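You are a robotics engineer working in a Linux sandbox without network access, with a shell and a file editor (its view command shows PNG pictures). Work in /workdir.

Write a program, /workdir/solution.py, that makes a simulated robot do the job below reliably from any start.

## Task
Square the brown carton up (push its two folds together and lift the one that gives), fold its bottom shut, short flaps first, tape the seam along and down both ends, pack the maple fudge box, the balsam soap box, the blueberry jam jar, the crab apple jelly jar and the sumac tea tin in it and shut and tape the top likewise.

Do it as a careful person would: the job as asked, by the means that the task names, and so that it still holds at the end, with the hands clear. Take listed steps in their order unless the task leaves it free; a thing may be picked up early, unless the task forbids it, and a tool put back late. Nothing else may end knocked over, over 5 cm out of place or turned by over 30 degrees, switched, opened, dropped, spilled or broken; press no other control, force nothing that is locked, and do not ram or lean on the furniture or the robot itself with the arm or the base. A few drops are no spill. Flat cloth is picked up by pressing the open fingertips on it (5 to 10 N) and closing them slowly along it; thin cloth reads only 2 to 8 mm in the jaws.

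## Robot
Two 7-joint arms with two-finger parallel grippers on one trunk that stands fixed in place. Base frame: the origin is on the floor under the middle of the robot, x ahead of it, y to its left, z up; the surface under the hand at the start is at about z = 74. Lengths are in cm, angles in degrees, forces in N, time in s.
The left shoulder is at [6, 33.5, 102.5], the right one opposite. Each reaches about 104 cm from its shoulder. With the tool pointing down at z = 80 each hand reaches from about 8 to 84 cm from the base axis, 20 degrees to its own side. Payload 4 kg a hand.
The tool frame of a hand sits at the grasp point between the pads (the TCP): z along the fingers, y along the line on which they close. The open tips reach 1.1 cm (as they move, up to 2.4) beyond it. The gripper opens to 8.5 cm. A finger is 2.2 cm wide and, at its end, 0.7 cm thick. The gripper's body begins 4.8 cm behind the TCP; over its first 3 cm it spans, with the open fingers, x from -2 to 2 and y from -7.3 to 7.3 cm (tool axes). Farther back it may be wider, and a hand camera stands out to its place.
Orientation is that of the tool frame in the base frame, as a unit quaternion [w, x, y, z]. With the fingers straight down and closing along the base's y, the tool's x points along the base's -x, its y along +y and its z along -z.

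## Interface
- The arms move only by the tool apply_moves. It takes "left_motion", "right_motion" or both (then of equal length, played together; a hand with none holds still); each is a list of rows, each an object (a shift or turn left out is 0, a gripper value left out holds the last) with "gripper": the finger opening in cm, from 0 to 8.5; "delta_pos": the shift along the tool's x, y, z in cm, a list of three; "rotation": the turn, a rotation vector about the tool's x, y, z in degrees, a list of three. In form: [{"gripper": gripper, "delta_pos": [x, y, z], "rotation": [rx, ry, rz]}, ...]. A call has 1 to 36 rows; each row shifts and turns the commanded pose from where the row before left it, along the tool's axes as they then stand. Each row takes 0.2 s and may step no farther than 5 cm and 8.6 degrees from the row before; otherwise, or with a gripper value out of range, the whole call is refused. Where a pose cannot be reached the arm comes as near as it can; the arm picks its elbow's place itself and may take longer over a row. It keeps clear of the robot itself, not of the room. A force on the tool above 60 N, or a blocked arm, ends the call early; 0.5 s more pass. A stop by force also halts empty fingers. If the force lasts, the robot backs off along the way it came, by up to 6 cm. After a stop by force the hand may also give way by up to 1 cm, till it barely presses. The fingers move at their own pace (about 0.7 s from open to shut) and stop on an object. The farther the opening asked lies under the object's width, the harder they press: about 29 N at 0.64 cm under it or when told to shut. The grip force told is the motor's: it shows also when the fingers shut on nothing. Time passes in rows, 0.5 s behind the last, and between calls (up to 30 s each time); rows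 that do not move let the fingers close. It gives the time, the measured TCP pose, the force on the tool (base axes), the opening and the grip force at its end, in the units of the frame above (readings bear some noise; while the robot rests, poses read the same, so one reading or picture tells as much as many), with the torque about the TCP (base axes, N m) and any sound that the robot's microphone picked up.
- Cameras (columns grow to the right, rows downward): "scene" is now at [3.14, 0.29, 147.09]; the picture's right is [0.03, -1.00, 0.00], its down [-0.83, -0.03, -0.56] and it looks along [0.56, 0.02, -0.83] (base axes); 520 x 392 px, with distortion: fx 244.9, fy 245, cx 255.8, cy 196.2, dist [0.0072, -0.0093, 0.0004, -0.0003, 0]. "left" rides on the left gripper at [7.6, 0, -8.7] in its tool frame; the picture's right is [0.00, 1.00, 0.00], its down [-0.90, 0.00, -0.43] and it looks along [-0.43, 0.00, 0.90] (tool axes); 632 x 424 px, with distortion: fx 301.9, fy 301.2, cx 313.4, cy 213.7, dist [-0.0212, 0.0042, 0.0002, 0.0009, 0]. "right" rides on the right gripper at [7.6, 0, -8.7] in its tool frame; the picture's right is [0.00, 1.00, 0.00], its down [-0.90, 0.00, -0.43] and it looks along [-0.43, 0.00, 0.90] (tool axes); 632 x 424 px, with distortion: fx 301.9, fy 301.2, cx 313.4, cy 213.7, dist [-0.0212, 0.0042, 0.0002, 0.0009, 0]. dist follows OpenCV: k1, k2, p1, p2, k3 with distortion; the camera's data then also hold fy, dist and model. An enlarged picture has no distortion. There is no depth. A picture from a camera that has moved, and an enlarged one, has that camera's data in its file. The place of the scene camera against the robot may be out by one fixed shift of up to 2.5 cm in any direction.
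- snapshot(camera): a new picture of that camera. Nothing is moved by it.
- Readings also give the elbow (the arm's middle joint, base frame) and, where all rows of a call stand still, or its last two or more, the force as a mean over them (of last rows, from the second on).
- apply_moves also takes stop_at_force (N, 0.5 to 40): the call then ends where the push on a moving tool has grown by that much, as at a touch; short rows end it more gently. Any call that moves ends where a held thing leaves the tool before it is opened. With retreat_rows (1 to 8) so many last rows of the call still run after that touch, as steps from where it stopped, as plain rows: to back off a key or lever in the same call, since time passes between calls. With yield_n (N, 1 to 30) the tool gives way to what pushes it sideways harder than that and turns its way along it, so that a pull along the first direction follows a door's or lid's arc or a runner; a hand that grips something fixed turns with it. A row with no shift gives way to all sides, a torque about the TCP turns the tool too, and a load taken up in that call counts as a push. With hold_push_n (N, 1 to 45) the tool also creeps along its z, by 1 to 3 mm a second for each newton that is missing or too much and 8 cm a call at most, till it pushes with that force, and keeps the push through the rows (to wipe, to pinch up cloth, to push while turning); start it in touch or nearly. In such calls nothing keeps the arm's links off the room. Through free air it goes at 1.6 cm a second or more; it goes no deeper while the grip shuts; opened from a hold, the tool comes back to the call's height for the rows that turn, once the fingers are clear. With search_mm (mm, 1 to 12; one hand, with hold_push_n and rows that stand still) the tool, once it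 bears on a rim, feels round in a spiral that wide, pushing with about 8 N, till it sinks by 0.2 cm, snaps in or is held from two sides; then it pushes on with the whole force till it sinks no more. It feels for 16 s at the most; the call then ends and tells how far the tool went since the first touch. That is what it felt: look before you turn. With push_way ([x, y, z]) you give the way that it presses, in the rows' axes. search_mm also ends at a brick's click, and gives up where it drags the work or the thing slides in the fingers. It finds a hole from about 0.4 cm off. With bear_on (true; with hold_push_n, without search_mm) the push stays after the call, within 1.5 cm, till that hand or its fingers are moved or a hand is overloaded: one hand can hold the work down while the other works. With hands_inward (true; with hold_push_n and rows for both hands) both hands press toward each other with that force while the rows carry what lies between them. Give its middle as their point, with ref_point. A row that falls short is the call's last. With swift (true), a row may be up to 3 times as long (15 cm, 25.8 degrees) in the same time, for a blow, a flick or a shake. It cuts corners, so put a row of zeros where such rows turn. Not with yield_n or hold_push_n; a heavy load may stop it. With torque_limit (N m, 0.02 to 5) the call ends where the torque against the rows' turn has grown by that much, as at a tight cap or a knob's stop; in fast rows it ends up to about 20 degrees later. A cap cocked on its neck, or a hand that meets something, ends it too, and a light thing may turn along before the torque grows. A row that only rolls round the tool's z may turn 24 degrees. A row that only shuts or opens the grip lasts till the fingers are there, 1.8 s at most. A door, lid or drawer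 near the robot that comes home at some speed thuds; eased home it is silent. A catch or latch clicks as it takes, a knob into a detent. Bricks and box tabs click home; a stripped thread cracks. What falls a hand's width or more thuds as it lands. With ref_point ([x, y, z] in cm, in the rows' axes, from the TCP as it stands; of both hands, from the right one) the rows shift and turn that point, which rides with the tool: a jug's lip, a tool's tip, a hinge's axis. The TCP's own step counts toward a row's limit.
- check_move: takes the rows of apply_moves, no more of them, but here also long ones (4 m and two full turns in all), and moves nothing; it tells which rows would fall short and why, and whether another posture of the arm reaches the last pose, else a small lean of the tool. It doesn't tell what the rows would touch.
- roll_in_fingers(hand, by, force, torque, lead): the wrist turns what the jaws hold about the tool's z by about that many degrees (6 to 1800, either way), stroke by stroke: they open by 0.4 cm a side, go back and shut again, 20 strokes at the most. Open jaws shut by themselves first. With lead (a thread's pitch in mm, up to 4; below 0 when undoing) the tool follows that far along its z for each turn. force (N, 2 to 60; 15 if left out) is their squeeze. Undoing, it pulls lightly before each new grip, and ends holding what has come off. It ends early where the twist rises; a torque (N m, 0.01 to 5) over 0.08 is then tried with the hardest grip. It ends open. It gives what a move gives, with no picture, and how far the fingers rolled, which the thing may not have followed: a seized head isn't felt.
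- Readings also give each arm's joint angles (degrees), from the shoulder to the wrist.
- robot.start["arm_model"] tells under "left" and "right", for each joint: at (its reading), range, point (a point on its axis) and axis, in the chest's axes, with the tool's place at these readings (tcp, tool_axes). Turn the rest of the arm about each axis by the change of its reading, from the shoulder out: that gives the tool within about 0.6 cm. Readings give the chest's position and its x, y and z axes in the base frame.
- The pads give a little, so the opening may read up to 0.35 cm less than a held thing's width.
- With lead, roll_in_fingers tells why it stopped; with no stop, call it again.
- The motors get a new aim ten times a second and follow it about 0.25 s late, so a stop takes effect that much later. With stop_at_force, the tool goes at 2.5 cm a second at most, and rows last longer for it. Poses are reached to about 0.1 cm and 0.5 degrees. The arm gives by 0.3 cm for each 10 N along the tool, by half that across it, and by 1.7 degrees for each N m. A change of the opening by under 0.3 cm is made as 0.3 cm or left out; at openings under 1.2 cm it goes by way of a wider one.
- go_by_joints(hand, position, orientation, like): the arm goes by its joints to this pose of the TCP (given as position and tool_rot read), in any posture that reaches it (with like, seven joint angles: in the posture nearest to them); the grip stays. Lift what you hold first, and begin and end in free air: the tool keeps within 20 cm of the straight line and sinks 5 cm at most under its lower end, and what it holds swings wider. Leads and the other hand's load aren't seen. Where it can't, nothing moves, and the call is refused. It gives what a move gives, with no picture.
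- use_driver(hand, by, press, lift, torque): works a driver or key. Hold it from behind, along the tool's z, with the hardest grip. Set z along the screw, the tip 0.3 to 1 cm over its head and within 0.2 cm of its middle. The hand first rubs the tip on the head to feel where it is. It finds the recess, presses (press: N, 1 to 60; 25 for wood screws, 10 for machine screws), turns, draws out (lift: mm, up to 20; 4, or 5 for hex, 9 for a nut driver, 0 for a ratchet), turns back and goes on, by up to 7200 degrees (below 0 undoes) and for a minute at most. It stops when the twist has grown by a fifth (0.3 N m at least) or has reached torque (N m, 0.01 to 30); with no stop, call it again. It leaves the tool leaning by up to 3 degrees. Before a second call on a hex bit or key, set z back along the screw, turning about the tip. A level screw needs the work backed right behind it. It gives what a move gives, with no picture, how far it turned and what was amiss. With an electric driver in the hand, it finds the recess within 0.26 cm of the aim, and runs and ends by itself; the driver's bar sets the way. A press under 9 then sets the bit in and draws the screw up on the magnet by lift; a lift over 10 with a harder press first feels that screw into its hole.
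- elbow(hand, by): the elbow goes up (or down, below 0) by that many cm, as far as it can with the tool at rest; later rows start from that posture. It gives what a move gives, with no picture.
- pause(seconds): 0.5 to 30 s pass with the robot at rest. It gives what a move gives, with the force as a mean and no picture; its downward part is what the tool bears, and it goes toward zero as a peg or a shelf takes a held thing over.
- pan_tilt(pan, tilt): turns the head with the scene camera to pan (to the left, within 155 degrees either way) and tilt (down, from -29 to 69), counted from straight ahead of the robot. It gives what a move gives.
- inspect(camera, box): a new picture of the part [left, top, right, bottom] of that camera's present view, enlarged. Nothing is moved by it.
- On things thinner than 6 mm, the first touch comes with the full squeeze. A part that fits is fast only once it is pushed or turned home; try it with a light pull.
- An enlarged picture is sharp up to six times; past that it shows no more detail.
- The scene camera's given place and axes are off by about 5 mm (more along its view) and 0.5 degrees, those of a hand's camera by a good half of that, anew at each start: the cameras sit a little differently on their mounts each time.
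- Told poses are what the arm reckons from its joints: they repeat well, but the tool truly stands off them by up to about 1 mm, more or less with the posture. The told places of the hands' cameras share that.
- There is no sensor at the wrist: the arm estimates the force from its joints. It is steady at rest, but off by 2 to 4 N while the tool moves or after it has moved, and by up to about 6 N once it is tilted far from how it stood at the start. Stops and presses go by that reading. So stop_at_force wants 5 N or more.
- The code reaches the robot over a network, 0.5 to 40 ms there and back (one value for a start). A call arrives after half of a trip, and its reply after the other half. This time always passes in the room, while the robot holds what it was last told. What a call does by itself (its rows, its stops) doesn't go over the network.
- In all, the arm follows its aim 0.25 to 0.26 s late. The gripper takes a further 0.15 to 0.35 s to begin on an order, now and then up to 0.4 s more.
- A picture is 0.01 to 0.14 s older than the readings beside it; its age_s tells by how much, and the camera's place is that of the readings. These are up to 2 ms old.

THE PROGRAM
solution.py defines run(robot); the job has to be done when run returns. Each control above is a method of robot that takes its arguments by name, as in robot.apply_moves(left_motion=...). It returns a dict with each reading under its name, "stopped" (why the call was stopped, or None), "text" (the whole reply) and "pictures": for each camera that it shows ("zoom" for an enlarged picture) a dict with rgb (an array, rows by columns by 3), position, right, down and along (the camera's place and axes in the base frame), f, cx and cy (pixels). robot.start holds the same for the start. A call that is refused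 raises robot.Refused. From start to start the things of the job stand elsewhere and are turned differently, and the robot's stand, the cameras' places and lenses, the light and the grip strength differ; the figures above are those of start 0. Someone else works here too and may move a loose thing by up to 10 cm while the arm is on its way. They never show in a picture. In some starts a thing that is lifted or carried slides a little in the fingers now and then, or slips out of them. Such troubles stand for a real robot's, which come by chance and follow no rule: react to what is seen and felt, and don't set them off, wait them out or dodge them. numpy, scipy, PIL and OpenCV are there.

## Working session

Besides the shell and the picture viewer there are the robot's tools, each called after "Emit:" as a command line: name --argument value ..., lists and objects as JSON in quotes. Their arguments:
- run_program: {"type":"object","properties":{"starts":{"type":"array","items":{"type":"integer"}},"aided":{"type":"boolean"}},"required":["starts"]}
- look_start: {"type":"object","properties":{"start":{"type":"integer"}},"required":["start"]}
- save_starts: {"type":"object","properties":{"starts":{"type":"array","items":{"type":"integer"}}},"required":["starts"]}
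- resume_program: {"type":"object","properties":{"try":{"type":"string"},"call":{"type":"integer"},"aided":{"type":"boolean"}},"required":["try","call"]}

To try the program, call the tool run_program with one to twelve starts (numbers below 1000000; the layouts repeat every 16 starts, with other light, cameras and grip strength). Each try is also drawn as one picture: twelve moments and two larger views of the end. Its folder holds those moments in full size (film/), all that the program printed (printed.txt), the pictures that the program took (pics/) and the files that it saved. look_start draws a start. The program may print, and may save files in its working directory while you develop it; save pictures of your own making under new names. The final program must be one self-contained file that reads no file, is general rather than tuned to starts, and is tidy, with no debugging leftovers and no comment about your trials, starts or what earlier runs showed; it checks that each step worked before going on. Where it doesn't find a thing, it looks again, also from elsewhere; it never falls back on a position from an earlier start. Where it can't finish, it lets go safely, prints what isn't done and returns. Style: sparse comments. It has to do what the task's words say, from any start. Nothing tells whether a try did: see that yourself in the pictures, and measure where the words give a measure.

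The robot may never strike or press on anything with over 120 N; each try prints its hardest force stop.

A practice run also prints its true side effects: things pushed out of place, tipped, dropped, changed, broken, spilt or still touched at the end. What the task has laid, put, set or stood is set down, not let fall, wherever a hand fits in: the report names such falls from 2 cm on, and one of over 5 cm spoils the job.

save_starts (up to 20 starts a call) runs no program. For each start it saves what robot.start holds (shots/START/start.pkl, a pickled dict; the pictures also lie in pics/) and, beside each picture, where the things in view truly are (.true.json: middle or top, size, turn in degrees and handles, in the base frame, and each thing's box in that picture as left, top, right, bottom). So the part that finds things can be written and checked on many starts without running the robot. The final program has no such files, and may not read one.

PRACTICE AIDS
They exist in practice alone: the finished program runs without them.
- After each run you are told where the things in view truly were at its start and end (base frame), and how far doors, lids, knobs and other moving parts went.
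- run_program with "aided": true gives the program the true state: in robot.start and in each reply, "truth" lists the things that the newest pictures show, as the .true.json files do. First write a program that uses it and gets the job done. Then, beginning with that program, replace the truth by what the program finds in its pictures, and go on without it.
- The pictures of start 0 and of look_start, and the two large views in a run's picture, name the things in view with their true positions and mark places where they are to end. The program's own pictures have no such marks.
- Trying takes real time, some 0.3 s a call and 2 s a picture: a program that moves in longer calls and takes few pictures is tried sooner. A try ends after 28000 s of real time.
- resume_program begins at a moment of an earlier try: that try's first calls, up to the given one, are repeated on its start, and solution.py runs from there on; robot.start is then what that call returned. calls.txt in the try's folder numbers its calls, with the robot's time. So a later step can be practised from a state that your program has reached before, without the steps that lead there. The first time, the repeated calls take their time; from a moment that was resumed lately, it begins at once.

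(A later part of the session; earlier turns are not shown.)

```bash
cd /workdir && cat src/a_kin.py src/b_hands.py
```

```text
"""Squares up a flat carton, shuts and tapes its bottom, packs five goods, shuts and tapes its top."""
import re
from collections import namedtuple

import cv2
import numpy as np
from scipy.optimize import least_squares
from scipy.spatial.transform import Rotation as Rot

A = np.array
X, Y, UP = np.eye(3)
HANDS = ('left', 'right')
SIDE = {'left': 1, 'right': -1}

TABLE = 74.0
# The carton: inside length and width, the height from flap hinge to flap hinge, the flaps and the card.
LONG, WIDE, TALL, FLAP, CARD = 24.0, 17.0, 10.2, 8.4, 0.33
HALF_LONG, HALF_WIDE = LONG / 2 + CARD, WIDE / 2 + CARD
ON_FLAPS, ON_BOTTOM = TABLE + FLAP + TALL + 0.1, TABLE + TALL + CARD / 2
# Length, width and height of the goods, in the order of packing.
GOODS = {'maple fudge box': (8.5, 5.0, 3.5), 'balsam soap box': (7.5, 4.8, 2.8), 'blueberry jam jar': (4.8, 4.8, 6.0),
         'crab apple jelly jar': (4.8, 4.8, 6.0), 'sumac tea tin': (5.1, 5.1, 6.2)}
# The tape gun, from the middle of its handle, x toward its nose and z up as it lies.
GUN_LEVEL = TABLE + 2.8
GUN_GRASP, GUN_HUB, GUN_ROLLER = A([4.6, 0, 0]), A([12.29, 2.62, 2.4]), A([22.94, -3.38, 0])
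# How far the tape goes down the end walls.
TAIL = 6.3


class Trouble(Exception):
    pass


class Miss(Trouble):
    """A trouble that has spoilt nothing, so that the step can be begun again."""


def sind(a):
    return np.sin(np.radians(a))


def cosd(a):
    return np.cos(np.radians(a))


def norm(v):
    return np.linalg.norm(v, axis=-1)


def unit(v):
    v = A(v, float)
    return v / norm(v)[..., None]


def wrap(a, period=360):
    return (a + period / 2) % period - period / 2


def rot(axis, deg):
    return Rot.from_rotvec(unit(axis) * np.radians(deg)).as_matrix()


def rotvec(R):
    return Rot.from_matrix(R).as_rotvec()


def frame(yaw):
    return A([cosd(yaw), sind(yaw), 0]), A([-sind(yaw), cosd(yaw), 0])


class Spot:
    """Where a thing stands: its middle c, its yaw, and its level axes s (ahead) and l (to the left)."""

    def __init__(self, c, yaw, lying=False):
        self.c, self.yaw, self.lying = A(c, float), float(yaw), lying
        self.s, self.l = frame(yaw)

    def at(self, s=0, l=0, z=0):
        return self.c + self.s * s + self.l * l + UP * z

    def local(self, p):
        return (A(p) - self.c) @ rot(UP, self.yaw)

    def toward(self, other, t):
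        return Spot(self.c + (other.c - self.c) * t, self.yaw + (other.yaw - self.yaw) * t)

    def near(self, other, cm, degrees):
        return norm((self.c - other.c)[:2]) < cm and abs(self.yaw - other.yaw) < degrees


def at_height(p, z):
    return A([p[0], p[1], z])


def outside(p, spot, half_s, half_l):
    """The level distance of points from a rectangle, below zero inside it."""
    out = np.abs(spot.local(p)[..., :2]) - [half_s, half_l]
    return norm(np.maximum(out, 0)) + np.minimum(out.max(axis=-1), 0)


def from_good(p, name, spot):
    length, width, _ = GOODS[name]
    if length == width:
        return norm(spot.local(p)[..., :2]) - width / 2
    return outside(p, spot, length / 2, width / 2)


def tool(z, x):
    """Tool axes with the fingers along z and the camera's side toward x."""
    z = unit(z)
    x = unit(x - z * (x @ z))
    return np.column_stack([x, np.cross(z, x), z])


def leaning(toward, deg):
    """Fingers down, the wrist leaning to the side that the camera is on."""
    return tool(-UP * cosd(deg) - toward * sind(deg), toward)


def tip_reach(gap):
    return 2.38 - 1.25 * (gap / 8.5) ** 2.4


def touching(p, n, R, gap):
    """The pose in which the fingertips rest at p on a surface with the normal n."""
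    return p + n * (1.1 * abs(R[:, 0] @ n) + (gap / 2 + 0.7) * abs(R[:, 1] @ n)) - R[:, 2] * tip_reach(gap), R


def shifted(pose, by):
    return pose[0] + by, pose[1]


def between(a, b, t):
    return a[0] + (b[0] - a[0]) * t, a[1] @ Rot.from_rotvec(rotvec(a[1].T @ b[1]) * t).as_matrix()


def steps(a, b, step, turn):
    n = max(norm(b[0] - a[0]) / step, np.degrees(norm(rotvec(a[1].T @ b[1]))) / turn)
    return max(1, int(np.ceil(n - 1e-6)))


def densify(poses, step=6, turn=14):
    out = [poses[0]]
    for a, b in zip(poses, poses[1:]):
        n = steps(a, b, step, turn)
        out += [between(a, b, (k + 1) / n) for k in range(n)]
    return out


class Arm:
    """Kinematics of one arm in the base frame, for many postures (rows of q, in radians) at once."""

    def __init__(self, start, hand):
        model = start['arm_model'][hand]
        chest, axes = A(start['chest position']), A(start['chest axes']).T
        self.side = SIDE[hand]
        self.at = np.radians(model['at'])
        self.low, self.high = np.radians(model['range']).T
        self.point = A(model['point']) @ axes.T + chest
        self.axis = unit(model['axis']) @ axes.T
        self.tcp = axes @ model['tcp'] + chest
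        self.axes = axes @ A(model['tool_axes']).T
        self.cross = [np.cross(np.eye(3), a) for a in self.axis]

    def forward(self, q):
        R, t = np.tile(np.eye(3), (len(q), 1, 1)), np.zeros((len(q), 3))
        points, axes = np.empty((2, len(q), 7, 3))
        for i, angle in enumerate((q - self.at).T[:, :, None, None]):
            points[:, i], axes[:, i] = R @ self.point[i] + t, R @ self.axis[i]
            K = self.cross[i]
            R = R @ (np.eye(3) + np.sin(angle) * K + (1 - np.cos(angle)) * (K @ K))
            t = points[:, i] - R @ self.point[i]
        return R @ self.tcp + t, R @ self.axes, points, axes

    def solve(self, pose, q, rounds):
        for _ in range(rounds):
            p, R, points, axes = self.forward(q)
            miss = np.hstack([(pose[0] - p) / 30, rotvec(pose[1] @ R.transpose(0, 2, 1))])
            size = norm(miss)
            if size.max() < 4e-3:
                break
            J = np.concatenate([np.cross(axes, p[:, None] - points) / 30, axes], axis=2)
            miss *= np.minimum(1, 0.5 / (size + 1e-9))[:, None]
            gain = np.linalg.solve(J.transpose(0, 2, 1) @ J + 2e-3 * np.eye(6), miss[..., None])
            q = np.clip(q + (J @ gain)[..., 0], self.low, self.high)
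        return q, size < 1e-2

    def strain(self, q):
        """Grows near the joints' ends, the table, the robot's middle and a stretched wrist."""
        _, _, points, _ = self.forward(q)
        room = np.degrees(np.minimum(q - self.low, self.high - q))
        elbow, wrist = points[:, 3], points[:, 5]
        cost = 4 * np.sum(np.maximum(0, 1 - room / [25, 25, 25, 15, 25, 20, 25]) ** 2, axis=1)
        cost += 6 * np.maximum(0, 1 - room.min(axis=1) / 5)
        cost += (np.maximum(0, 112 - elbow[:, 2]) / 12) ** 2
        cost += (np.maximum(0, 34 - self.side * elbow[:, 1]) / 14) ** 2
        cost += (np.maximum(0, 22 - norm(wrist[:, :2])) / 5) ** 2
        cost += np.maximum(0, 1 - np.abs(np.degrees(q[:, 5])) / 20) ** 2 * 2
        return cost + 0.05 * (q[:, 2] ** 2 + q[:, 4] ** 2) + 0.5 * (q[:, 1] < 0)

    def follow(self, poses, q):
        """The worst strain on the way through the poses, for each first posture."""
        worst = np.zeros(len(q))
        live = np.arange(len(q))
        for pose in densify(poses):
            q, ok = self.solve(pose, q, 6)
            worst[live[~ok]] = np.inf
            q, live = q[ok], live[ok]
            if not len(q):
                break
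            worst[live] = np.maximum(worst[live], self.strain(q))
        return worst

    def postures(self, pose):
        seeds = [[q1, 40, q3, 80, q5, q6, 0] for q1 in (-70, -35, 0, 35, 70) for q3 in (-70, -35, 0, 35, 70)
                 for q5, q6 in ((0, 70), (80, 60), (-80, 60), (0, -50), (80, -60), (-80, -60))]
        q = np.radians(seeds)
        _, R, _, axes = self.forward(q)
        spin = np.arctan2(np.sum(np.cross(R[..., 0], pose[1][:, 0]) * axes[:, 6], axis=1), R[..., 0] @ pose[1][:, 0])
        q[:, 6] = np.clip(spin, self.low[6], self.high[6])
        q, ok = self.solve(pose, q, 30)
        q = q[ok]
        return q[np.unique(np.round(q / 0.3), axis=0, return_index=True)[1]]


# Balls round a hand: x, y, z in tool axes and the radius.
HAND_BALLS = A([[0, 0, 0.5, 2], [0, 4, -0.3, 1.9], [0, -4, -0.3, 1.9], [0, 4.6, -5, 2.9], [0, -4.6, -5, 2.9],
                [0, 0, -11, 4.2], [8.2, 0, -9.8, 2.6], [4.5, 2, -15, 3.6], [4.5, -2, -15, 3.6],
                [-4.4, 0, -10, 2.3], [0, 0, -19, 4.5], [0, 0, -25, 4.7]])
BALL_RADII = np.r_[HAND_BALLS[:, 3], 5, 4.7, 4.7, 4.7, 6, 5, 5]
POSTS = (((6, 33.5), 107, 6), ((6, -33.5), 107, 6), ((0, 0), 150, 5))


class Hands:
    """Moves the hands through poses (position, axes) in the base frame, round the blocks that stand in the room."""

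    def __init__(self, robot):
        self.robot = robot
        self.now = robot.start
        self.arm = {h: Arm(robot.start, h) for h in HANDS}
        self.aim = {h: self.pose(h) for h in HANDS}
        self.blocks = {}
        self.heard = ''
        self.random = np.random.default_rng(0)

    def pose(self, hand):
        w, x, y, z = self.now[hand + '_tool_rot']
        return A(self.now[hand + '_position']), Rot.from_quat([x, y, z, w]).as_matrix()

    def force(self, hand):
        return A(self.now[hand + '_force'])

    def torque(self, hand):
        return A(self.now[hand + '_torque'])

    def gap(self, hand):
        return self.now[hand + '_finger_gap']

    def holds(self, hand):
        return self.now[hand + '_grip_force'] > 4 and self.gap(hand) > 0.15

    def joints(self, hand):
        return np.radians(self.now[hand + '_joint angles'])

    def take(self, reply):
        self.now = reply
        self.heard += str(reply.get('heard') or '')

    def settle(self, *hands):
        self.aim.update({h: self.pose(h) for h in hands})

    def paced(self, paths):
        """Splits the rows in which a joint would turn too fast to keep up."""
        q, out = {h: self.joints(h)[None] for h in paths}, {h: paths[h][:1] for h in paths}
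        for i in range(1, max(map(len, paths.values()))):
            q, before = {h: self.arm[h].solve(paths[h][i], q[h], 6)[0] for h in paths}, q
            n = min(4, 1 + int(max(np.abs(q[h] - before[h]).max() for h in paths) / np.radians(9)))
            for h in paths:
                out[h] += [between(paths[h][i - 1], paths[h][i], (k + 1) / n) for k in range(n)]
        return out

    def move(self, step=3.5, turn=8.0, grip=None, rest=0, laden=False, **options):
        """left and right are a pose or equally long lists of poses. False if the move was cut short."""
        paths = {h: options.pop(h) for h in HANDS if h in options}
        paths = {h: [p] if isinstance(p, tuple) else list(p) for h, p in paths.items()}
        grip = grip or {}
        dense = {h: [self.aim[h]] for h in HANDS if h in paths or h in grip}
        for i in range(max(map(len, paths.values()), default=0)):
            legs = {h: (dense[h][-1], paths[h][i] if h in paths else dense[h][-1]) for h in dense}
            n = max(steps(a, b, step, turn) for a, b in legs.values())
            for h, (a, b) in legs.items():
                dense[h] += [between(a, b, (k + 1) / n) for k in range(n)]
        todo = {h: poses[1:] + poses[-1:] * rest for h, poses in (self.paced(dense) if laden else dense).items()}
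        first = next(iter(todo))
        false_alarms = 0
        while todo[first]:
            rows = {}
            for h in todo:
                poses = [self.aim[h]] + todo[h][:36]
                rows[h + '_motion'] = [{'delta_pos': (a[1].T @ (b[0] - a[0])).tolist(),
                                        'rotation': np.degrees(rotvec(a[1].T @ b[1])).tolist()}
                                       for a, b in zip(poses, poses[1:])]
                if h in grip:
                    rows[h + '_motion'][0]['gripper'] = float(grip[h])
            self.take(self.robot.apply_moves(**rows, **options))
            stopped = self.now['stopped']
            if not stopped and not any('out of reach' in key for key in self.now):
                self.aim.update({h: todo[h][:36][-1] for h in todo})
                todo = {h: todo[h][36:] for h in todo}
                continue
            self.settle(*(HANDS if stopped else todo))
            false_alarms += 1
            if 'left the tool' not in (stopped or '') or false_alarms > 4 \
                    or laden and any(h + ' hand' in stopped for h in todo):
                return False
            # Letting go of what a hand only pressed on counts as losing it: carry on from the row reached.
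            row = int(re.search(r'row (\d+)', stopped + ' row 1').group(1)) - 1
            todo = {h: todo[h][min(row, len(todo[h]) - 1):] for h in todo}
            n = max(steps(self.aim[h], todo[h][0], step, turn) for h in todo)
            todo = {h: [between(self.aim[h], todo[h][0], k / n) for k in range(1, n)] + todo[h] for h in todo}
        return True

    def go(self, **how):
        if not self.move(**how):
            raise Trouble('a move was cut short: %s' % (self.now['stopped'] or 'out of reach'))

    def grip(self, **gaps):
        self.move(grip=gaps, rest=1)

    def bear(self, hand, newtons):
        """Presses straight down and keeps pressing. Gives the height of the TCP."""
        way = self.aim[hand][1].T @ -UP
        self.move(**{hand: self.aim[hand]}, rest=5, hold_push_n=newtons, bear_on=True, push_way=way.tolist())
        self.settle(hand)
        return self.pose(hand)[0][2]

    def lift_off(self, hand, by=2.5):
        self.go(**{hand: shifted(self.pose(hand), UP * by)}, step=0.8)
        self.settle(hand)

    def feel_down(self, hand, way):
        """Follows the way down until what the hand holds rests on something; a touch has to repeat to count."""
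        touched = np.inf
        while True:
            rest = [pose for pose in way[:-1] if pose[0][2] < self.aim[hand][0][2] - 0.1] + way[-1:]
            through = self.move(**{hand: rest}, step=1.2, stop_at_force=7, laden=True)
            height = self.pose(hand)[0][2] - way[-1][0][2]
            if through or not self.holds(hand) or not 1.3 < height < touched - 0.8:
                return height
            touched = height

    def back_off(self, *hands):
        self.settle(*hands)
        for hand in hands:
            if self.gap(hand) < 1:
                self.grip(**{hand: 2.5})
            p, R = self.aim[hand]
            if p[2] < 102:
                back = p - R[:, 2] * 2
                self.move(**{hand: [(back, R), (at_height(back, min(104, p[2] + 12)), R)]}, step=2)
        self.park(*hands)

    def balls(self, hand, q):
        p, R, points, _ = self.arm[hand].forward(q)
        shoulder, elbow, wrist = points[:, 1], points[:, 3], points[:, 5]
        links = [wrist + (elbow - wrist) * t for t in (0, 0.25, 0.5, 0.75, 1)]
        links += [elbow + (shoulder - elbow) * t for t in (0.25, 0.5)]
        hand_balls = p[:, None] + HAND_BALLS[:, :3] @ R.transpose(0, 2, 1)
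        return np.concatenate([hand_balls, np.stack(links, axis=1)], axis=1)

    def from_blocks(self, p, only=None):
        gaps = [np.full(np.shape(p)[:-1], 99.0)]
        for centre, axes, half in (block for name, block in self.blocks.items() if only in (None, name)):
            out = np.abs((p - centre) @ axes) - half
            gaps.append(norm(np.maximum(out, 0)) + np.minimum(out.max(axis=-1), 0))
        return np.min(gaps, axis=0)

    def clearance(self, hand, q):
        balls = self.balls(hand, q)
        gaps = [balls[..., 2] - TABLE - 6.5, self.from_blocks(balls)]
        for foot, top, radius in POSTS:
            gap = np.hypot(norm(balls[..., :2] - foot), np.maximum(balls[..., 2] - top, 0)) - radius
            gap[:, -2:] = 99
            gaps.append(gap)
        other = HANDS[1 - HANDS.index(hand)]
        others = self.balls(other, self.joints(other)[None])[0]
        gaps.append((norm(balls[:, :, None] - others) - BALL_RADII).min(axis=-1))
        return (np.min(gaps, axis=0) - BALL_RADII).min(axis=-1)

    def rate(self, hand, poses):
        """The postures at the first pose from which all the poses can be reached, and their costs, best first."""
        arm, now = self.arm[hand], self.joints(hand)[None]
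        near, ok = arm.solve(poses[0], now, 30)
        q = np.vstack([near[ok], arm.postures(poses[0])])
        if not len(q):
            return q, np.empty(0)
        cost = arm.follow(poses, q) + 0.06 * np.abs(q - now).sum(axis=1)
        order = np.argsort(cost)[:np.isfinite(cost).sum()]
        return q[order], cost[order]

    def cost(self, hand, poses):
        return min(self.rate(hand, poses)[1], default=np.inf)

    def route(self, hand, goal, direct):
        """Postures to go through by the joints, or None."""
        arm, start = self.arm[hand], self.joints(hand)
        at_start, at_goal = self.clearance(hand, A([start, goal]))
        t = np.linspace(0, 1, 25)

        def free(a, b, at_a, at_b):
            a, b = np.broadcast_arrays(np.atleast_2d(a), np.atleast_2d(b))
            q = a[:, None] + (b - a)[:, None] * t[:, None]
            wanted = np.minimum(3, np.minimum(at_a - 0.4 + 6 * t, at_b - 0.4 + 6 * (1 - t)))
            return (self.clearance(hand, q.reshape(-1, 7)).reshape(len(q), -1) >= wanted).all(axis=1)

        if direct and free(start, goal, at_start, at_goal)[0]:
            return [goal]
        for spread in (0.15, 0.3, 0.5, 0.8):
            vias = start + (goal - start) * self.random.uniform(0, 1, (120, 1))
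            vias = np.clip(vias + self.random.normal(0, spread, vias.shape), arm.low + 0.1, arm.high - 0.1)
            vias = vias[self.clearance(hand, vias) > 4]
            if len(vias):
                vias = vias[free(start, vias, at_start, 9)]
            if len(vias):
                vias = vias[free(vias, goal, 9, at_goal)]
            if len(vias):
                return [vias[np.argmin(norm(vias - start) + norm(vias - goal))], goal]
        return None

    def swing(self, hand, q, pose=None):
        p, R = pose or (part[0] for part in self.arm[hand].forward(q[None])[:2])
        x, y, z, w = Rot.from_matrix(R).as_quat().tolist()
        self.take(self.robot.go_by_joints(hand=hand, position=p.tolist(), orientation=[w, x, y, z],
                                          like=np.degrees(q).tolist()))
        self.settle(hand)
        if self.now['stopped']:
            raise Trouble('the %s arm met something on its way' % hand)

    def straight(self, hand, poses, strain):
        """A clear way in straight lines to the first pose that strains the arm little more, or None."""
        arm, start, goal = self.arm[hand], self.aim[hand], poses[0]
        for level in (0, 100, 106):
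            vias = [(at_height(p, max(level, p[2])), R) for p, R in (between(start, goal, t) for t in (0.15, 0.85))]
            way = densify([start] + vias * (level > 0) + [goal], 4.5, 8.4)
            q = [self.joints(hand)[None]]
            for pose in way[1:]:
                step, ok = arm.solve(pose, q[-1], 6)
                if not ok[0]:
                    break
                q.append(step)
            else:
                q = np.vstack(q)
                room, row = self.clearance(hand, q), np.arange(len(q))
                wanted = np.minimum(3, np.minimum(room[0] + row / 2, room[-1] + row[::-1] / 2) - 0.7)
                if (room >= wanted).all() and arm.strain(q[1:]).max() < max(3, arm.strain(q[:1])[0]) \
                        and arm.follow(poses, q[-1:])[0] < strain + 0.5:
                    return way[1:]
        return None

    def travel(self, hand, poses, gap=None):
        """Takes an empty hand to the first pose, in a posture from which it can go on through the others."""
        if gap is not None and abs(gap - self.gap(hand)) > 0.3:
            self.grip(**{hand: gap})
        goals, costs = self.rate(hand, poses)
        way = len(goals) and self.straight(hand, poses, costs[0])
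        if way and self.move(**{hand: way}, step=4.6, turn=8.5):
            return
        if way and self.now['stopped']:
            raise Trouble('the %s arm met something on its way' % hand)
        for attempt, goal in enumerate(np.repeat(goals[:4], 2, axis=0)):
            route = self.route(hand, goal, direct=attempt % 2 == 0)
            try:
                for i, b in enumerate(route or []):
                    a = self.joints(hand)
                    n = max(1, int(np.ceil(np.max(np.abs(b - a) / np.radians([50] * 4 + [70, 60, 200])))))
                    for k in range(1, n + 1):
                        self.swing(hand, a + (b - a) * k / n, poses[0] if (i, k) == (len(route) - 1, n) else None)
            except self.robot.Refused:
                continue
            if route:
                return
        raise Trouble('the %s hand finds no way to its work' % hand)

    def park(self, *hands):
        for hand in hands:
            p = A([34, SIDE[hand] * 45, 103.0])
            if norm(self.pose(hand)[0] - p) > 2:
                x = self.aim[hand][1][:, 0]
                self.travel(hand, [(p, leaning(unit(at_height(x, 0) - 0.3 * X), 0))])
```

```bash
cd /workdir && cat t_lie2.py t_lie3.py t_lie4.py; cat x_lie.py; cat data.py; cat vt.py; cat b.py
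```

```text
from vt import *
import glob,sys
from multiprocessing import Pool
def one(run):
    out=[]; seen=set()
    for d in load(run[5:]):
        hand=d['cam']=='left' and d['kind']=='good'
        if not (hand or d['cam']=='zoom' and d['kind'] in ('goods','goodszone')): continue
        v=View(d['pic'])
        for n in list(GOODS)[2:]:
            if n not in d['T']: continue
            t=d['T'][n]; s=tspot(d['T'],n)
            if t['centre'][2]>78 or hand and norm((s.c-v.position)[:2])>13: continue
            key=(n,hand,tuple(np.round(t['centre'])))
            if key in seen and t['tilt']<5: continue
            if hand and not v.shows(v.project(s.c+UP*6)): continue
            if not hand and (s.c[1]<-12 or any(m.startswith('brown carton inside') and 'top' in d['T'][m] and abs(d['T'][m]['top'][2]-74.8)<.3 and norm((A(d['T'][m]['top'])-s.c)[:2])<12 for m in d['T'])): continue
            seen.add(key)
            others={m:tspot(d['T'],m) for m in GOODS if m in d['T'] and m!=n}
            al=lambda p:np.min([norm((p-o.c)[:,:2])-4.5 for o in others.values()]+[np.ones(len(p))],axis=0)>0
            u,su=fit([v],good_shape(n),[s],4,0,al); l,sl=fit([v],lying_shape(n),[s],4,180,al)
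            out.append((run[5:],d['call'],n[:5],hand,t['tilt'],round(float(su),2),round(float(sl),2),round(float(norm(u.c-s.c)),1),round(float(norm(l.c-s.c)),1),round(l.yaw),t['yaw']))
    return out
if __name__=='__main__':
    R=sum(Pool(2).map(one,sorted(sum((glob.glob('runs/'+a) for a in sys.argv[1:]),[]))),[])
    for r in R:
        if r[4]>5 or r[6]>r[5]-0.03: print(r)
    for hand in (0,1):
        for n in ('blueb','crab ','sumac'):
            x=A([r[5:7] for r in R if r[3]==hand and r[2]==n and r[4]<5]); print(hand,n,len(x),'upright',np.percentile(x[:,0],[0,10,50]).round(2),'lying',np.percentile(x[:,1],[50,90,100]).round(2),'diff',np.percentile(x[:,1]-x[:,0],[50,90,100]).round(2))
from vt import *
import sys
for run in sys.argv[1:]:
  for d in load(run):
    if d['kind'] not in ('good','goods'): continue
    for n in list(GOODS)[2:]:
        t=d['T'].get(n)
        if not t or t['tilt']<60: continue
        v=View(d['pic']); s=tspot(d['T'],n)
        if d['cam']=='left' and (norm((s.c-v.position)[:2])>16 or not v.shows(v.project(s.c+UP*3))): continue
        u,su=fit([v],good_shape(n),[s],4,0); l,_=fit([v],lying_shape(n),[s],4,180)
        r=[fit([v],lying_shape(n),[Spot(l.c,l.yaw+a)],3,15) for a in (0,180)]
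        r.sort(key=lambda f:-f[1])
        print(run,d['call'],d['cam'],n[:5],'up %.2f'%su,*['%.2f e%.1f y%d'%(sc,norm(f.c-s.c),wrap(f.yaw-t['yaw'])) for f,sc in r])
from vt import *
ims=[]
want={'059_start77':[79,118,155,183,257,269,281],'059_start67':[66,102,141,178,254],'059_start70':[143,182,211,247,259],'059_start74':[89,123,161,163,175,226,298]}
for run,calls in want.items():
  for d in load(run):
    if d['call'] not in calls or d['cam']!='left': continue
    v=View(d['pic'])
    ns=[n for n in list(GOODS)[2:] if n in d['T'] and d['T'][n]['tilt']>60]
    n=min(ns,key=lambda n:abs(v.project(A(d['T'][n]['centre']))[0]-316))
    px=v.project(A(d['T'][n]['centre']))
    im=cv2.getRectSubPix(d['pic']['rgb'],(170,170),tuple(map(float,px))).copy()
    cv2.putText(im,'%s %d'%(run[-2:],d['call']),(2,12),0,0.45,(255,255,0),1); ims.append(im)
sheet(ims,8)


def run(robot):
    robot = Counted(robot)
    job = Job(robot); hands, eyes = job.hands, job.eyes
    job.survey(); job.make_room()
    rng = np.random.default_rng(int(abs(job.flat.c[0]) * 100))
    tr = lambda n: (TT[n]['centre'], TT[n]['yaw'], TT[n]['tilt'])
    for name in list(GOODS)[2:] * 2:
        try:
            spot = job.goods[name]
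            p = at_height(spot.c, TABLE + 3.2)
            opts = []
            for yaw in rng.uniform(0, 360, 10):
                u = frame(yaw)[0]
                for place in job.free_places(name)[::15][:6]:
                    a, b = (p, leaning(u, 25)), (place + UP * 4.0, leaning(u, -35))
                    opts.append({'left': [(p + UP * 17, leaning(u, 12)), a, shifted(a, UP * 9), shifted(b, UP * 9), b], 'cost': job.crowding(name, a) + job.crowding(name, b) + rng.uniform(0, 3)})
            path = job.best(sorted(opts, key=lambda o: o['cost'])[:8])['left']
            hands.travel('left', path, gap=8.5)
            found = eyes.good(name, job.goods)
            if not found or not found.near(spot, 1.5, 999):
                log('LIE skip', name); job.find_goods(); continue
            hands.go(left=shifted(path[1], found.c - spot.c), step=2.5)
            hands.grip(left=GOODS[name][1] - 0.5)
            hands.move(left=path[2:], step=2.5, laden=True)
            hands.grip(left=7.5)
            hands.go(left=shifted(hands.aim['left'], UP * 10))
            job.find_goods()
            g = job.goods[name]
            log('LIE toppled', name[:5], tr(name), 'seen', g.c.round(1), round(g.yaw), g.lying)
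            for _ in range(3):
                job.set_aside(name)
                job.find_goods()
                log('LIE after', name[:5], tr(name), job.goods[name].lying)
                if TT[name]['tilt'] < 5:
                    break
        except Trouble as t:
            log('LIE trouble', name[:5], t)
            hands.back_off('left')
    print('done')
import pickle,glob,cv2,numpy as np
def load(run):
    out=[]
    with open(sorted(glob.glob(f'runs/{run}/data.pkl'))[-1],'rb') as f:
        while True:
            try: d=pickle.load(f)
            except EOFError: break
            d['pic']['rgb']=cv2.imdecode(np.frombuffer(d['pic'].pop('png'),np.uint8),1)[...,::-1].copy()
            d['T']={t['name']:t for t in d['truth'] or []}
            out.append(d)
    return out
def sheet(ims,cols,scale=1,out='v/m.png'):
    ims=[cv2.resize(i,None,fx=scale,fy=scale,interpolation=cv2.INTER_AREA) for i in ims]
    h=max(i.shape[0] for i in ims);w=max(i.shape[1] for i in ims)
    M=np.zeros((h*((len(ims)+cols-1)//cols),w*cols,3),np.uint8)
    for k,i in enumerate(ims):
        if i.ndim==2: i=np.repeat((np.clip(i,0,1)*255).astype(np.uint8)[...,None],3,2)
        M[k//cols*h:k//cols*h+i.shape[0],k%cols*w:k%cols*w+i.shape[1]]=i
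    cv2.imwrite(out,M[...,::-1])
import sys,time,vis0
from data import load,sheet
exec(''.join(open('src/'+f).read() for f in ('a_kin.py','c_eyes.py')))
def tspot(T,n):
    t=T[n]
    if n=='brown carton':
        f=Spot(at_height(t['centre'],TABLE),t['yaw']+90); return Spot(f.at(l=-8.5),f.yaw)
    if n=='red tape gun':
        g=Spot(at_height(t['centre'],GUN_LEVEL),t['yaw']); return Spot(g.at(-8.9,-1.67),g.yaw)
    if n=='carton leaflet':
        L=Spot(at_height(t['centre'],TABLE),t['yaw']+90); return Spot(L.at(-9.65),L.yaw)
    return Spot(at_height(t['centre'],TABLE),t['yaw'])
def draw(im,v,shape,spot,col=(255,255,0)):
    for c in shape[1]+shape[2]:
        p,n=v.outline(c,spot,60); px=v.project(spot.c+p@rot(UP,spot.yaw).T)
        for q in px: cv2.circle(im,(int(round(q[0]*8)),int(round(q[1]*8))),5,col,-1,cv2.LINE_AA,3)
def tbox(T,z):
    g=lambda n:A(T['brown carton'+n]['centre']) if 'brown carton'+n in T else None
    f=g(''); yaw=T['brown carton']['yaw']
    if g(' back wall') is not None: c=(f+g(' back wall'))/2
    elif g(' left wall') is not None and g(' right wall') is not None: c=(g(' left wall')+g(' right wall'))/2
    else:
        w=g(' left wall') if g(' left wall') is not None else g(' right wall'); s=frame(yaw)[0]
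        if w is None: return None
        c=w-s*12*np.sign((w-f)@s)
    return Spot(at_height(c,z),wrap(yaw-45,180)+45)
#!/usr/bin/env python3
"""b.py [final] [eyes=dev|real] [from=RUN:STEP] [last=N] [snap=1,2] [box=l,t,r,b] [x=extra.py]"""
import sys,glob,pickle,base64,ast
o=dict(a.split('=') if '=' in a else (a,1) for a in sys.argv[1:])
rd=lambda f:open('src/'+f).read()
if 'final' in o: s=rd('a_kin.py')+rd('b_hands.py')+rd('c_eyes.py')+rd('d_job.py')
else:
    e=rd('dev_eyes.py') if o.get('eyes','real')=='dev' else rd('c_eyes.py')+rd('dev_check.py')
    s=rd('a_kin.py')+rd('b_hands.py')+e+rd('d_job.py')+rd('dev_run.py')
    if 'x' in o: s+=open(o['x']).read()
    state,first=None,0
    if 'from' in o:
        run,first=o['from'].split(':'); first=int(first); d=sorted(glob.glob(f'runs/{run}*'))[-1]
        raw=open(f'{d}/state{first}.pkl','rb').read(); state=base64.b64encode(raw).decode()
        print('resume',d,'call',pickle.loads(raw)['calls'])
    ints=lambda k:[int(x) for x in o[k].split(',')] if k in o else []
    s+=f"\n\nSTATE={state!r}\nFIRST,LAST={first},{int(o.get('last',99))}\nSNAP={ints('snap')}\nTRUTH={ints('truth')}\nBOX={ints('box')}\n"
ast.parse(s); open('solution.py','w').write(s)
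```

```bash
cd /workdir && python3 t_lie4.py && python3 t_lie3.py 058_start77 059_start77 059_start67 059_start70 059_start74 | head -90
```

```text
058_start77 316 zoom sumac up 0.61 0.73 e1.9 y90 0.72 e1.8 y-88
058_start77 320 left sumac up 0.37 0.67 e0.2 y-89 0.66 e1.3 y89
058_start77 323 zoom sumac up 0.61 0.73 e1.9 y90 0.72 e1.8 y-88
058_start77 327 left sumac up 0.33 0.68 e0.2 y-90 0.66 e1.3 y89
058_start77 329 zoom sumac up 0.61 0.73 e1.9 y90 0.72 e1.8 y-89
058_start77 333 left sumac up 0.38 0.66 e0.2 y-90 0.64 e1.3 y89
058_start77 336 zoom sumac up 0.61 0.73 e1.9 y90 0.72 e1.8 y-88
058_start77 340 left sumac up 0.33 0.65 e0.1 y-89 0.65 e1.3 y90
058_start77 342 zoom sumac up 0.61 0.74 e1.9 y90 0.73 e1.8 y-89
059_start77 74 zoom blueb up 0.50 0.58 e1.8 y92 0.27 e1.9 y-85
059_start77 79 left blueb up 0.22 0.51 e0.1 y96 0.44 e4.9 y-83
059_start77 83 zoom blueb up 0.50 0.58 e1.5 y100 0.53 e4.9 y-83
059_start77 84 zoom blueb up 0.50 0.58 e1.4 y100 0.52 e4.9 y-84
059_start77 88 left blueb up 0.22 0.50 e0.2 y96 0.44 e4.9 y-83
059_start77 92 zoom blueb up 0.50 0.58 e1.5 y100 0.53 e4.9 y-85
059_start77 93 zoom blueb up 0.50 0.58 e1.5 y100 0.52 e4.9 y-85
059_start77 97 left blueb up 0.22 0.51 e0.1 y96 0.44 e4.9 y-83
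059_start77 101 zoom blueb up 0.50 0.58 e1.8 y92 0.24 e1.8 y-78
059_start77 102 zoom blueb up 0.50 0.58 e1.5 y100 0.52 e4.9 y-83
059_start77 113 zoom blueb up 0.51 0.58 e1.7 y95 0.54 e5.0 y-80
059_start77 113 zoom crab  up 0.61 0.73 e1.8 y-89 0.53 e1.7 y89
059_start77 118 left blueb up 0.28 0.59 e0.0 y93 0.54 e4.8 y-86
059_start77 118 left crab  up 0.36 0.65 e0.1 y-90 0.40 e1.0 y129
059_start77 140 zoom blueb up 0.50 0.59 e1.8 y91 0.27 e1.9 y-84
059_start77 151 zoom blueb up 0.51 0.58 e1.8 y91 0.54 e4.9 y-82
059_start77 151 zoom sumac up 0.61 0.65 e1.5 y177 0.64 e2.5 y-2
059_start77 155 left blueb up 0.12 0.39 e0.3 y96 0.36 e4.7 y-81
059_start77 155 left sumac up 0.43 0.82 e0.1 y88 0.72 e1.2 y-91
059_start77 157 left sumac up 0.48 0.70 e0.0 y88 0.63 e1.2 y-90
059_start77 178 zoom blueb up 0.51 0.58 e1.6 y97 0.54 e4.9 y-83
059_start77 183 left blueb up 0.24 0.67 e0.2 y95 0.61 e4.7 y-85
059_start77 193 zoom blueb up 0.47 0.69 e1.6 y-89 0.63 e3.5 y86
059_start77 196 left blueb up 0.25 0.53 e0.3 y-90 0.46 e5.0 y89
059_start77 198 zoom blueb up 0.47 0.69 e1.6 y-89 0.63 e3.5 y86
059_start77 199 zoom blueb up 0.48 0.69 e1.6 y-89 0.63 e3.5 y88
059_start77 201 left blueb up 0.24 0.51 e0.3 y-90 0.46 e5.0 y96
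059_start77 203 zoom blueb up 0.47 0.70 e1.6 y-89 0.64 e3.5 y86
059_start77 204 zoom blueb up 0.48 0.69 e1.6 y-89 0.63 e3.5 y88
059_start77 206 left blueb up 0.26 0.51 e0.3 y-91 0.46 e5.0 y91
059_start77 208 zoom blueb up 0.47 0.70 e1.6 y-89 0.64 e3.5 y86
059_start77 209 zoom blueb up 0.48 0.69 e1.6 y-89 0.63 e3.5 y86
059_start77 211 left blueb up 0.33 0.55 e0.1 y-80 0.22 e1.4 y71
059_start77 218 zoom blueb up 0.48 0.66 e1.6 y-96 0.63 e3.5 y89
059_start77 218 zoom crab  up 0.56 0.81 e1.9 y-76 0.64 e1.8 y97
059_start77 221 left blueb up 0.25 0.44 e0.1 y-89 0.42 e4.9 y90
059_start77 221 left crab  up 0.41 0.76 e0.1 y-75 0.50 e0.6 y107
059_start77 243 zoom blueb up 0.47 0.67 e1.6 y-97 0.63 e3.5 y86
059_start77 254 zoom blueb up 0.47 0.67 e1.6 y-96 0.60 e3.5 y87
059_start77 254 zoom sumac up 0.50 0.73 e1.6 y-89 0.67 e0.4 y89
059_start77 257 left blueb up 0.20 0.62 e4.6 y93 0.61 e0.2 y-86
059_start77 257 left sumac up 0.47 0.68 e0.0 y-90 0.62 e1.2 y89
059_start77 265 zoom blueb up 0.50 0.68 e1.5 y-96 0.67 e3.5 y89
059_start77 265 zoom sumac up 0.47 0.71 e1.7 y-90 0.71 e0.6 y89
059_start77 266 zoom blueb up 0.50 0.68 e1.4 y-90 0.67 e3.5 y89
059_start77 266 zoom sumac up 0.47 0.71 e1.7 y-90 0.71 e0.6 y89
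059_start77 269 left sumac up 0.42 0.69 e1.4 y90 0.68 e0.1 y-89
059_start77 281 left blueb up 0.29 0.56 e0.5 y-82 0.23 e1.5 y68
059_start77 281 left sumac up 0.81 0.42 e0.2 y61 0.36 e1.0 y-126
059_start77 291 zoom blueb up 0.47 0.67 e1.6 y-96 0.59 e3.5 y87
059_start77 291 zoom sumac up 0.85 0.75 e1.8 y50 0.65 e2.2 y-128
059_start77 294 left blueb up 0.29 0.55 e0.3 y-89 0.53 e4.8 y84
059_start77 294 left sumac up 0.83 0.41 e0.2 y53 0.37 e1.0 y-150
059_start77 300 zoom blueb up 0.47 0.67 e1.6 y-97 0.58 e3.5 y87
059_start77 300 zoom sumac up 0.48 0.76 e1.6 y93 0.73 e0.8 y-86
059_start77 301 zoom blueb up 0.47 0.67 e1.6 y-96 0.59 e3.5 y88
059_start77 301 zoom sumac up 0.48 0.75 e1.6 y93 0.72 e0.8 y-87
059_start67 61 zoom blueb up 0.50 0.62 e1.1 y-90 0.25 e0.7 y81
059_start67 66 left blueb up 0.27 0.65 e0.2 y-87 0.25 e0.4 y78
059_start67 97 zoom crab  up 0.47 0.83 e1.0 y89 0.65 e0.7 y-84
059_start67 102 left crab  up 0.29 0.77 e0.1 y93 0.36 e0.3 y-92
059_start67 136 zoom sumac up 0.48 0.74 e0.9 y-95 0.73 e1.8 y85
059_start67 141 left sumac up 0.45 0.63 e0.3 y-94 0.57 e1.5 y85
059_start67 175 zoom blueb up 0.56 0.58 e1.0 y-97 0.51 e4.1 y78
059_start67 178 left blueb up 0.35 0.59 e0.3 y-88 0.50 e5.0 y90
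059_start67 182 left blueb up 0.27 0.66 e0.2 y-89 0.60 e4.6 y87
059_start67 213 zoom crab  up 0.40 0.86 e1.4 y91 0.49 e1.1 y-101
059_start67 217 left crab  up 0.29 0.77 e0.2 y85 0.69 e4.6 y-93
059_start67 249 zoom sumac up 0.45 0.74 e0.9 y96 0.70 e2.0 y-82
059_start67 254 left sumac up 0.47 0.68 e0.4 y98 0.62 e1.5 y-81
059_start70 63 zoom blueb up 0.51 0.60 e2.0 y-96 0.29 e2.0 y91
059_start70 68 left blueb up 0.27 0.63 e0.1 y-89 0.30 e0.6 y85
059_start70 101 zoom crab  up 0.71 0.77 e1.9 y-89 0.58 e1.9 y94
059_start70 106 left crab  up 0.42 0.77 e0.2 y-89 0.55 e0.5 y84
059_start70 140 zoom sumac up 0.69 0.68 e1.7 y-130 0.66 e2.2 y49
059_start70 143 left sumac up 0.36 0.67 e0.1 y46 0.65 e1.1 y-133
059_start70 146 left sumac up 0.42 0.62 e0.1 y47 0.55 e1.3 y-133
059_start70 179 zoom blueb up 0.36 0.77 e2.3 y-101 0.69 e6.4 y78
059_start70 182 left blueb up 0.22 0.52 e0.0 y-96 0.49 e4.8 y84
059_start70 184 zoom blueb up 0.36 0.76 e2.3 y-101 0.69 e6.4 y78
059_start70 185 zoom blueb up 0.36 0.77 e2.3 y-101 0.69 e6.5 y77Exception ignored on flushing sys.stdout:
BrokenPipeError: [Errno 32] Broken pipe
```

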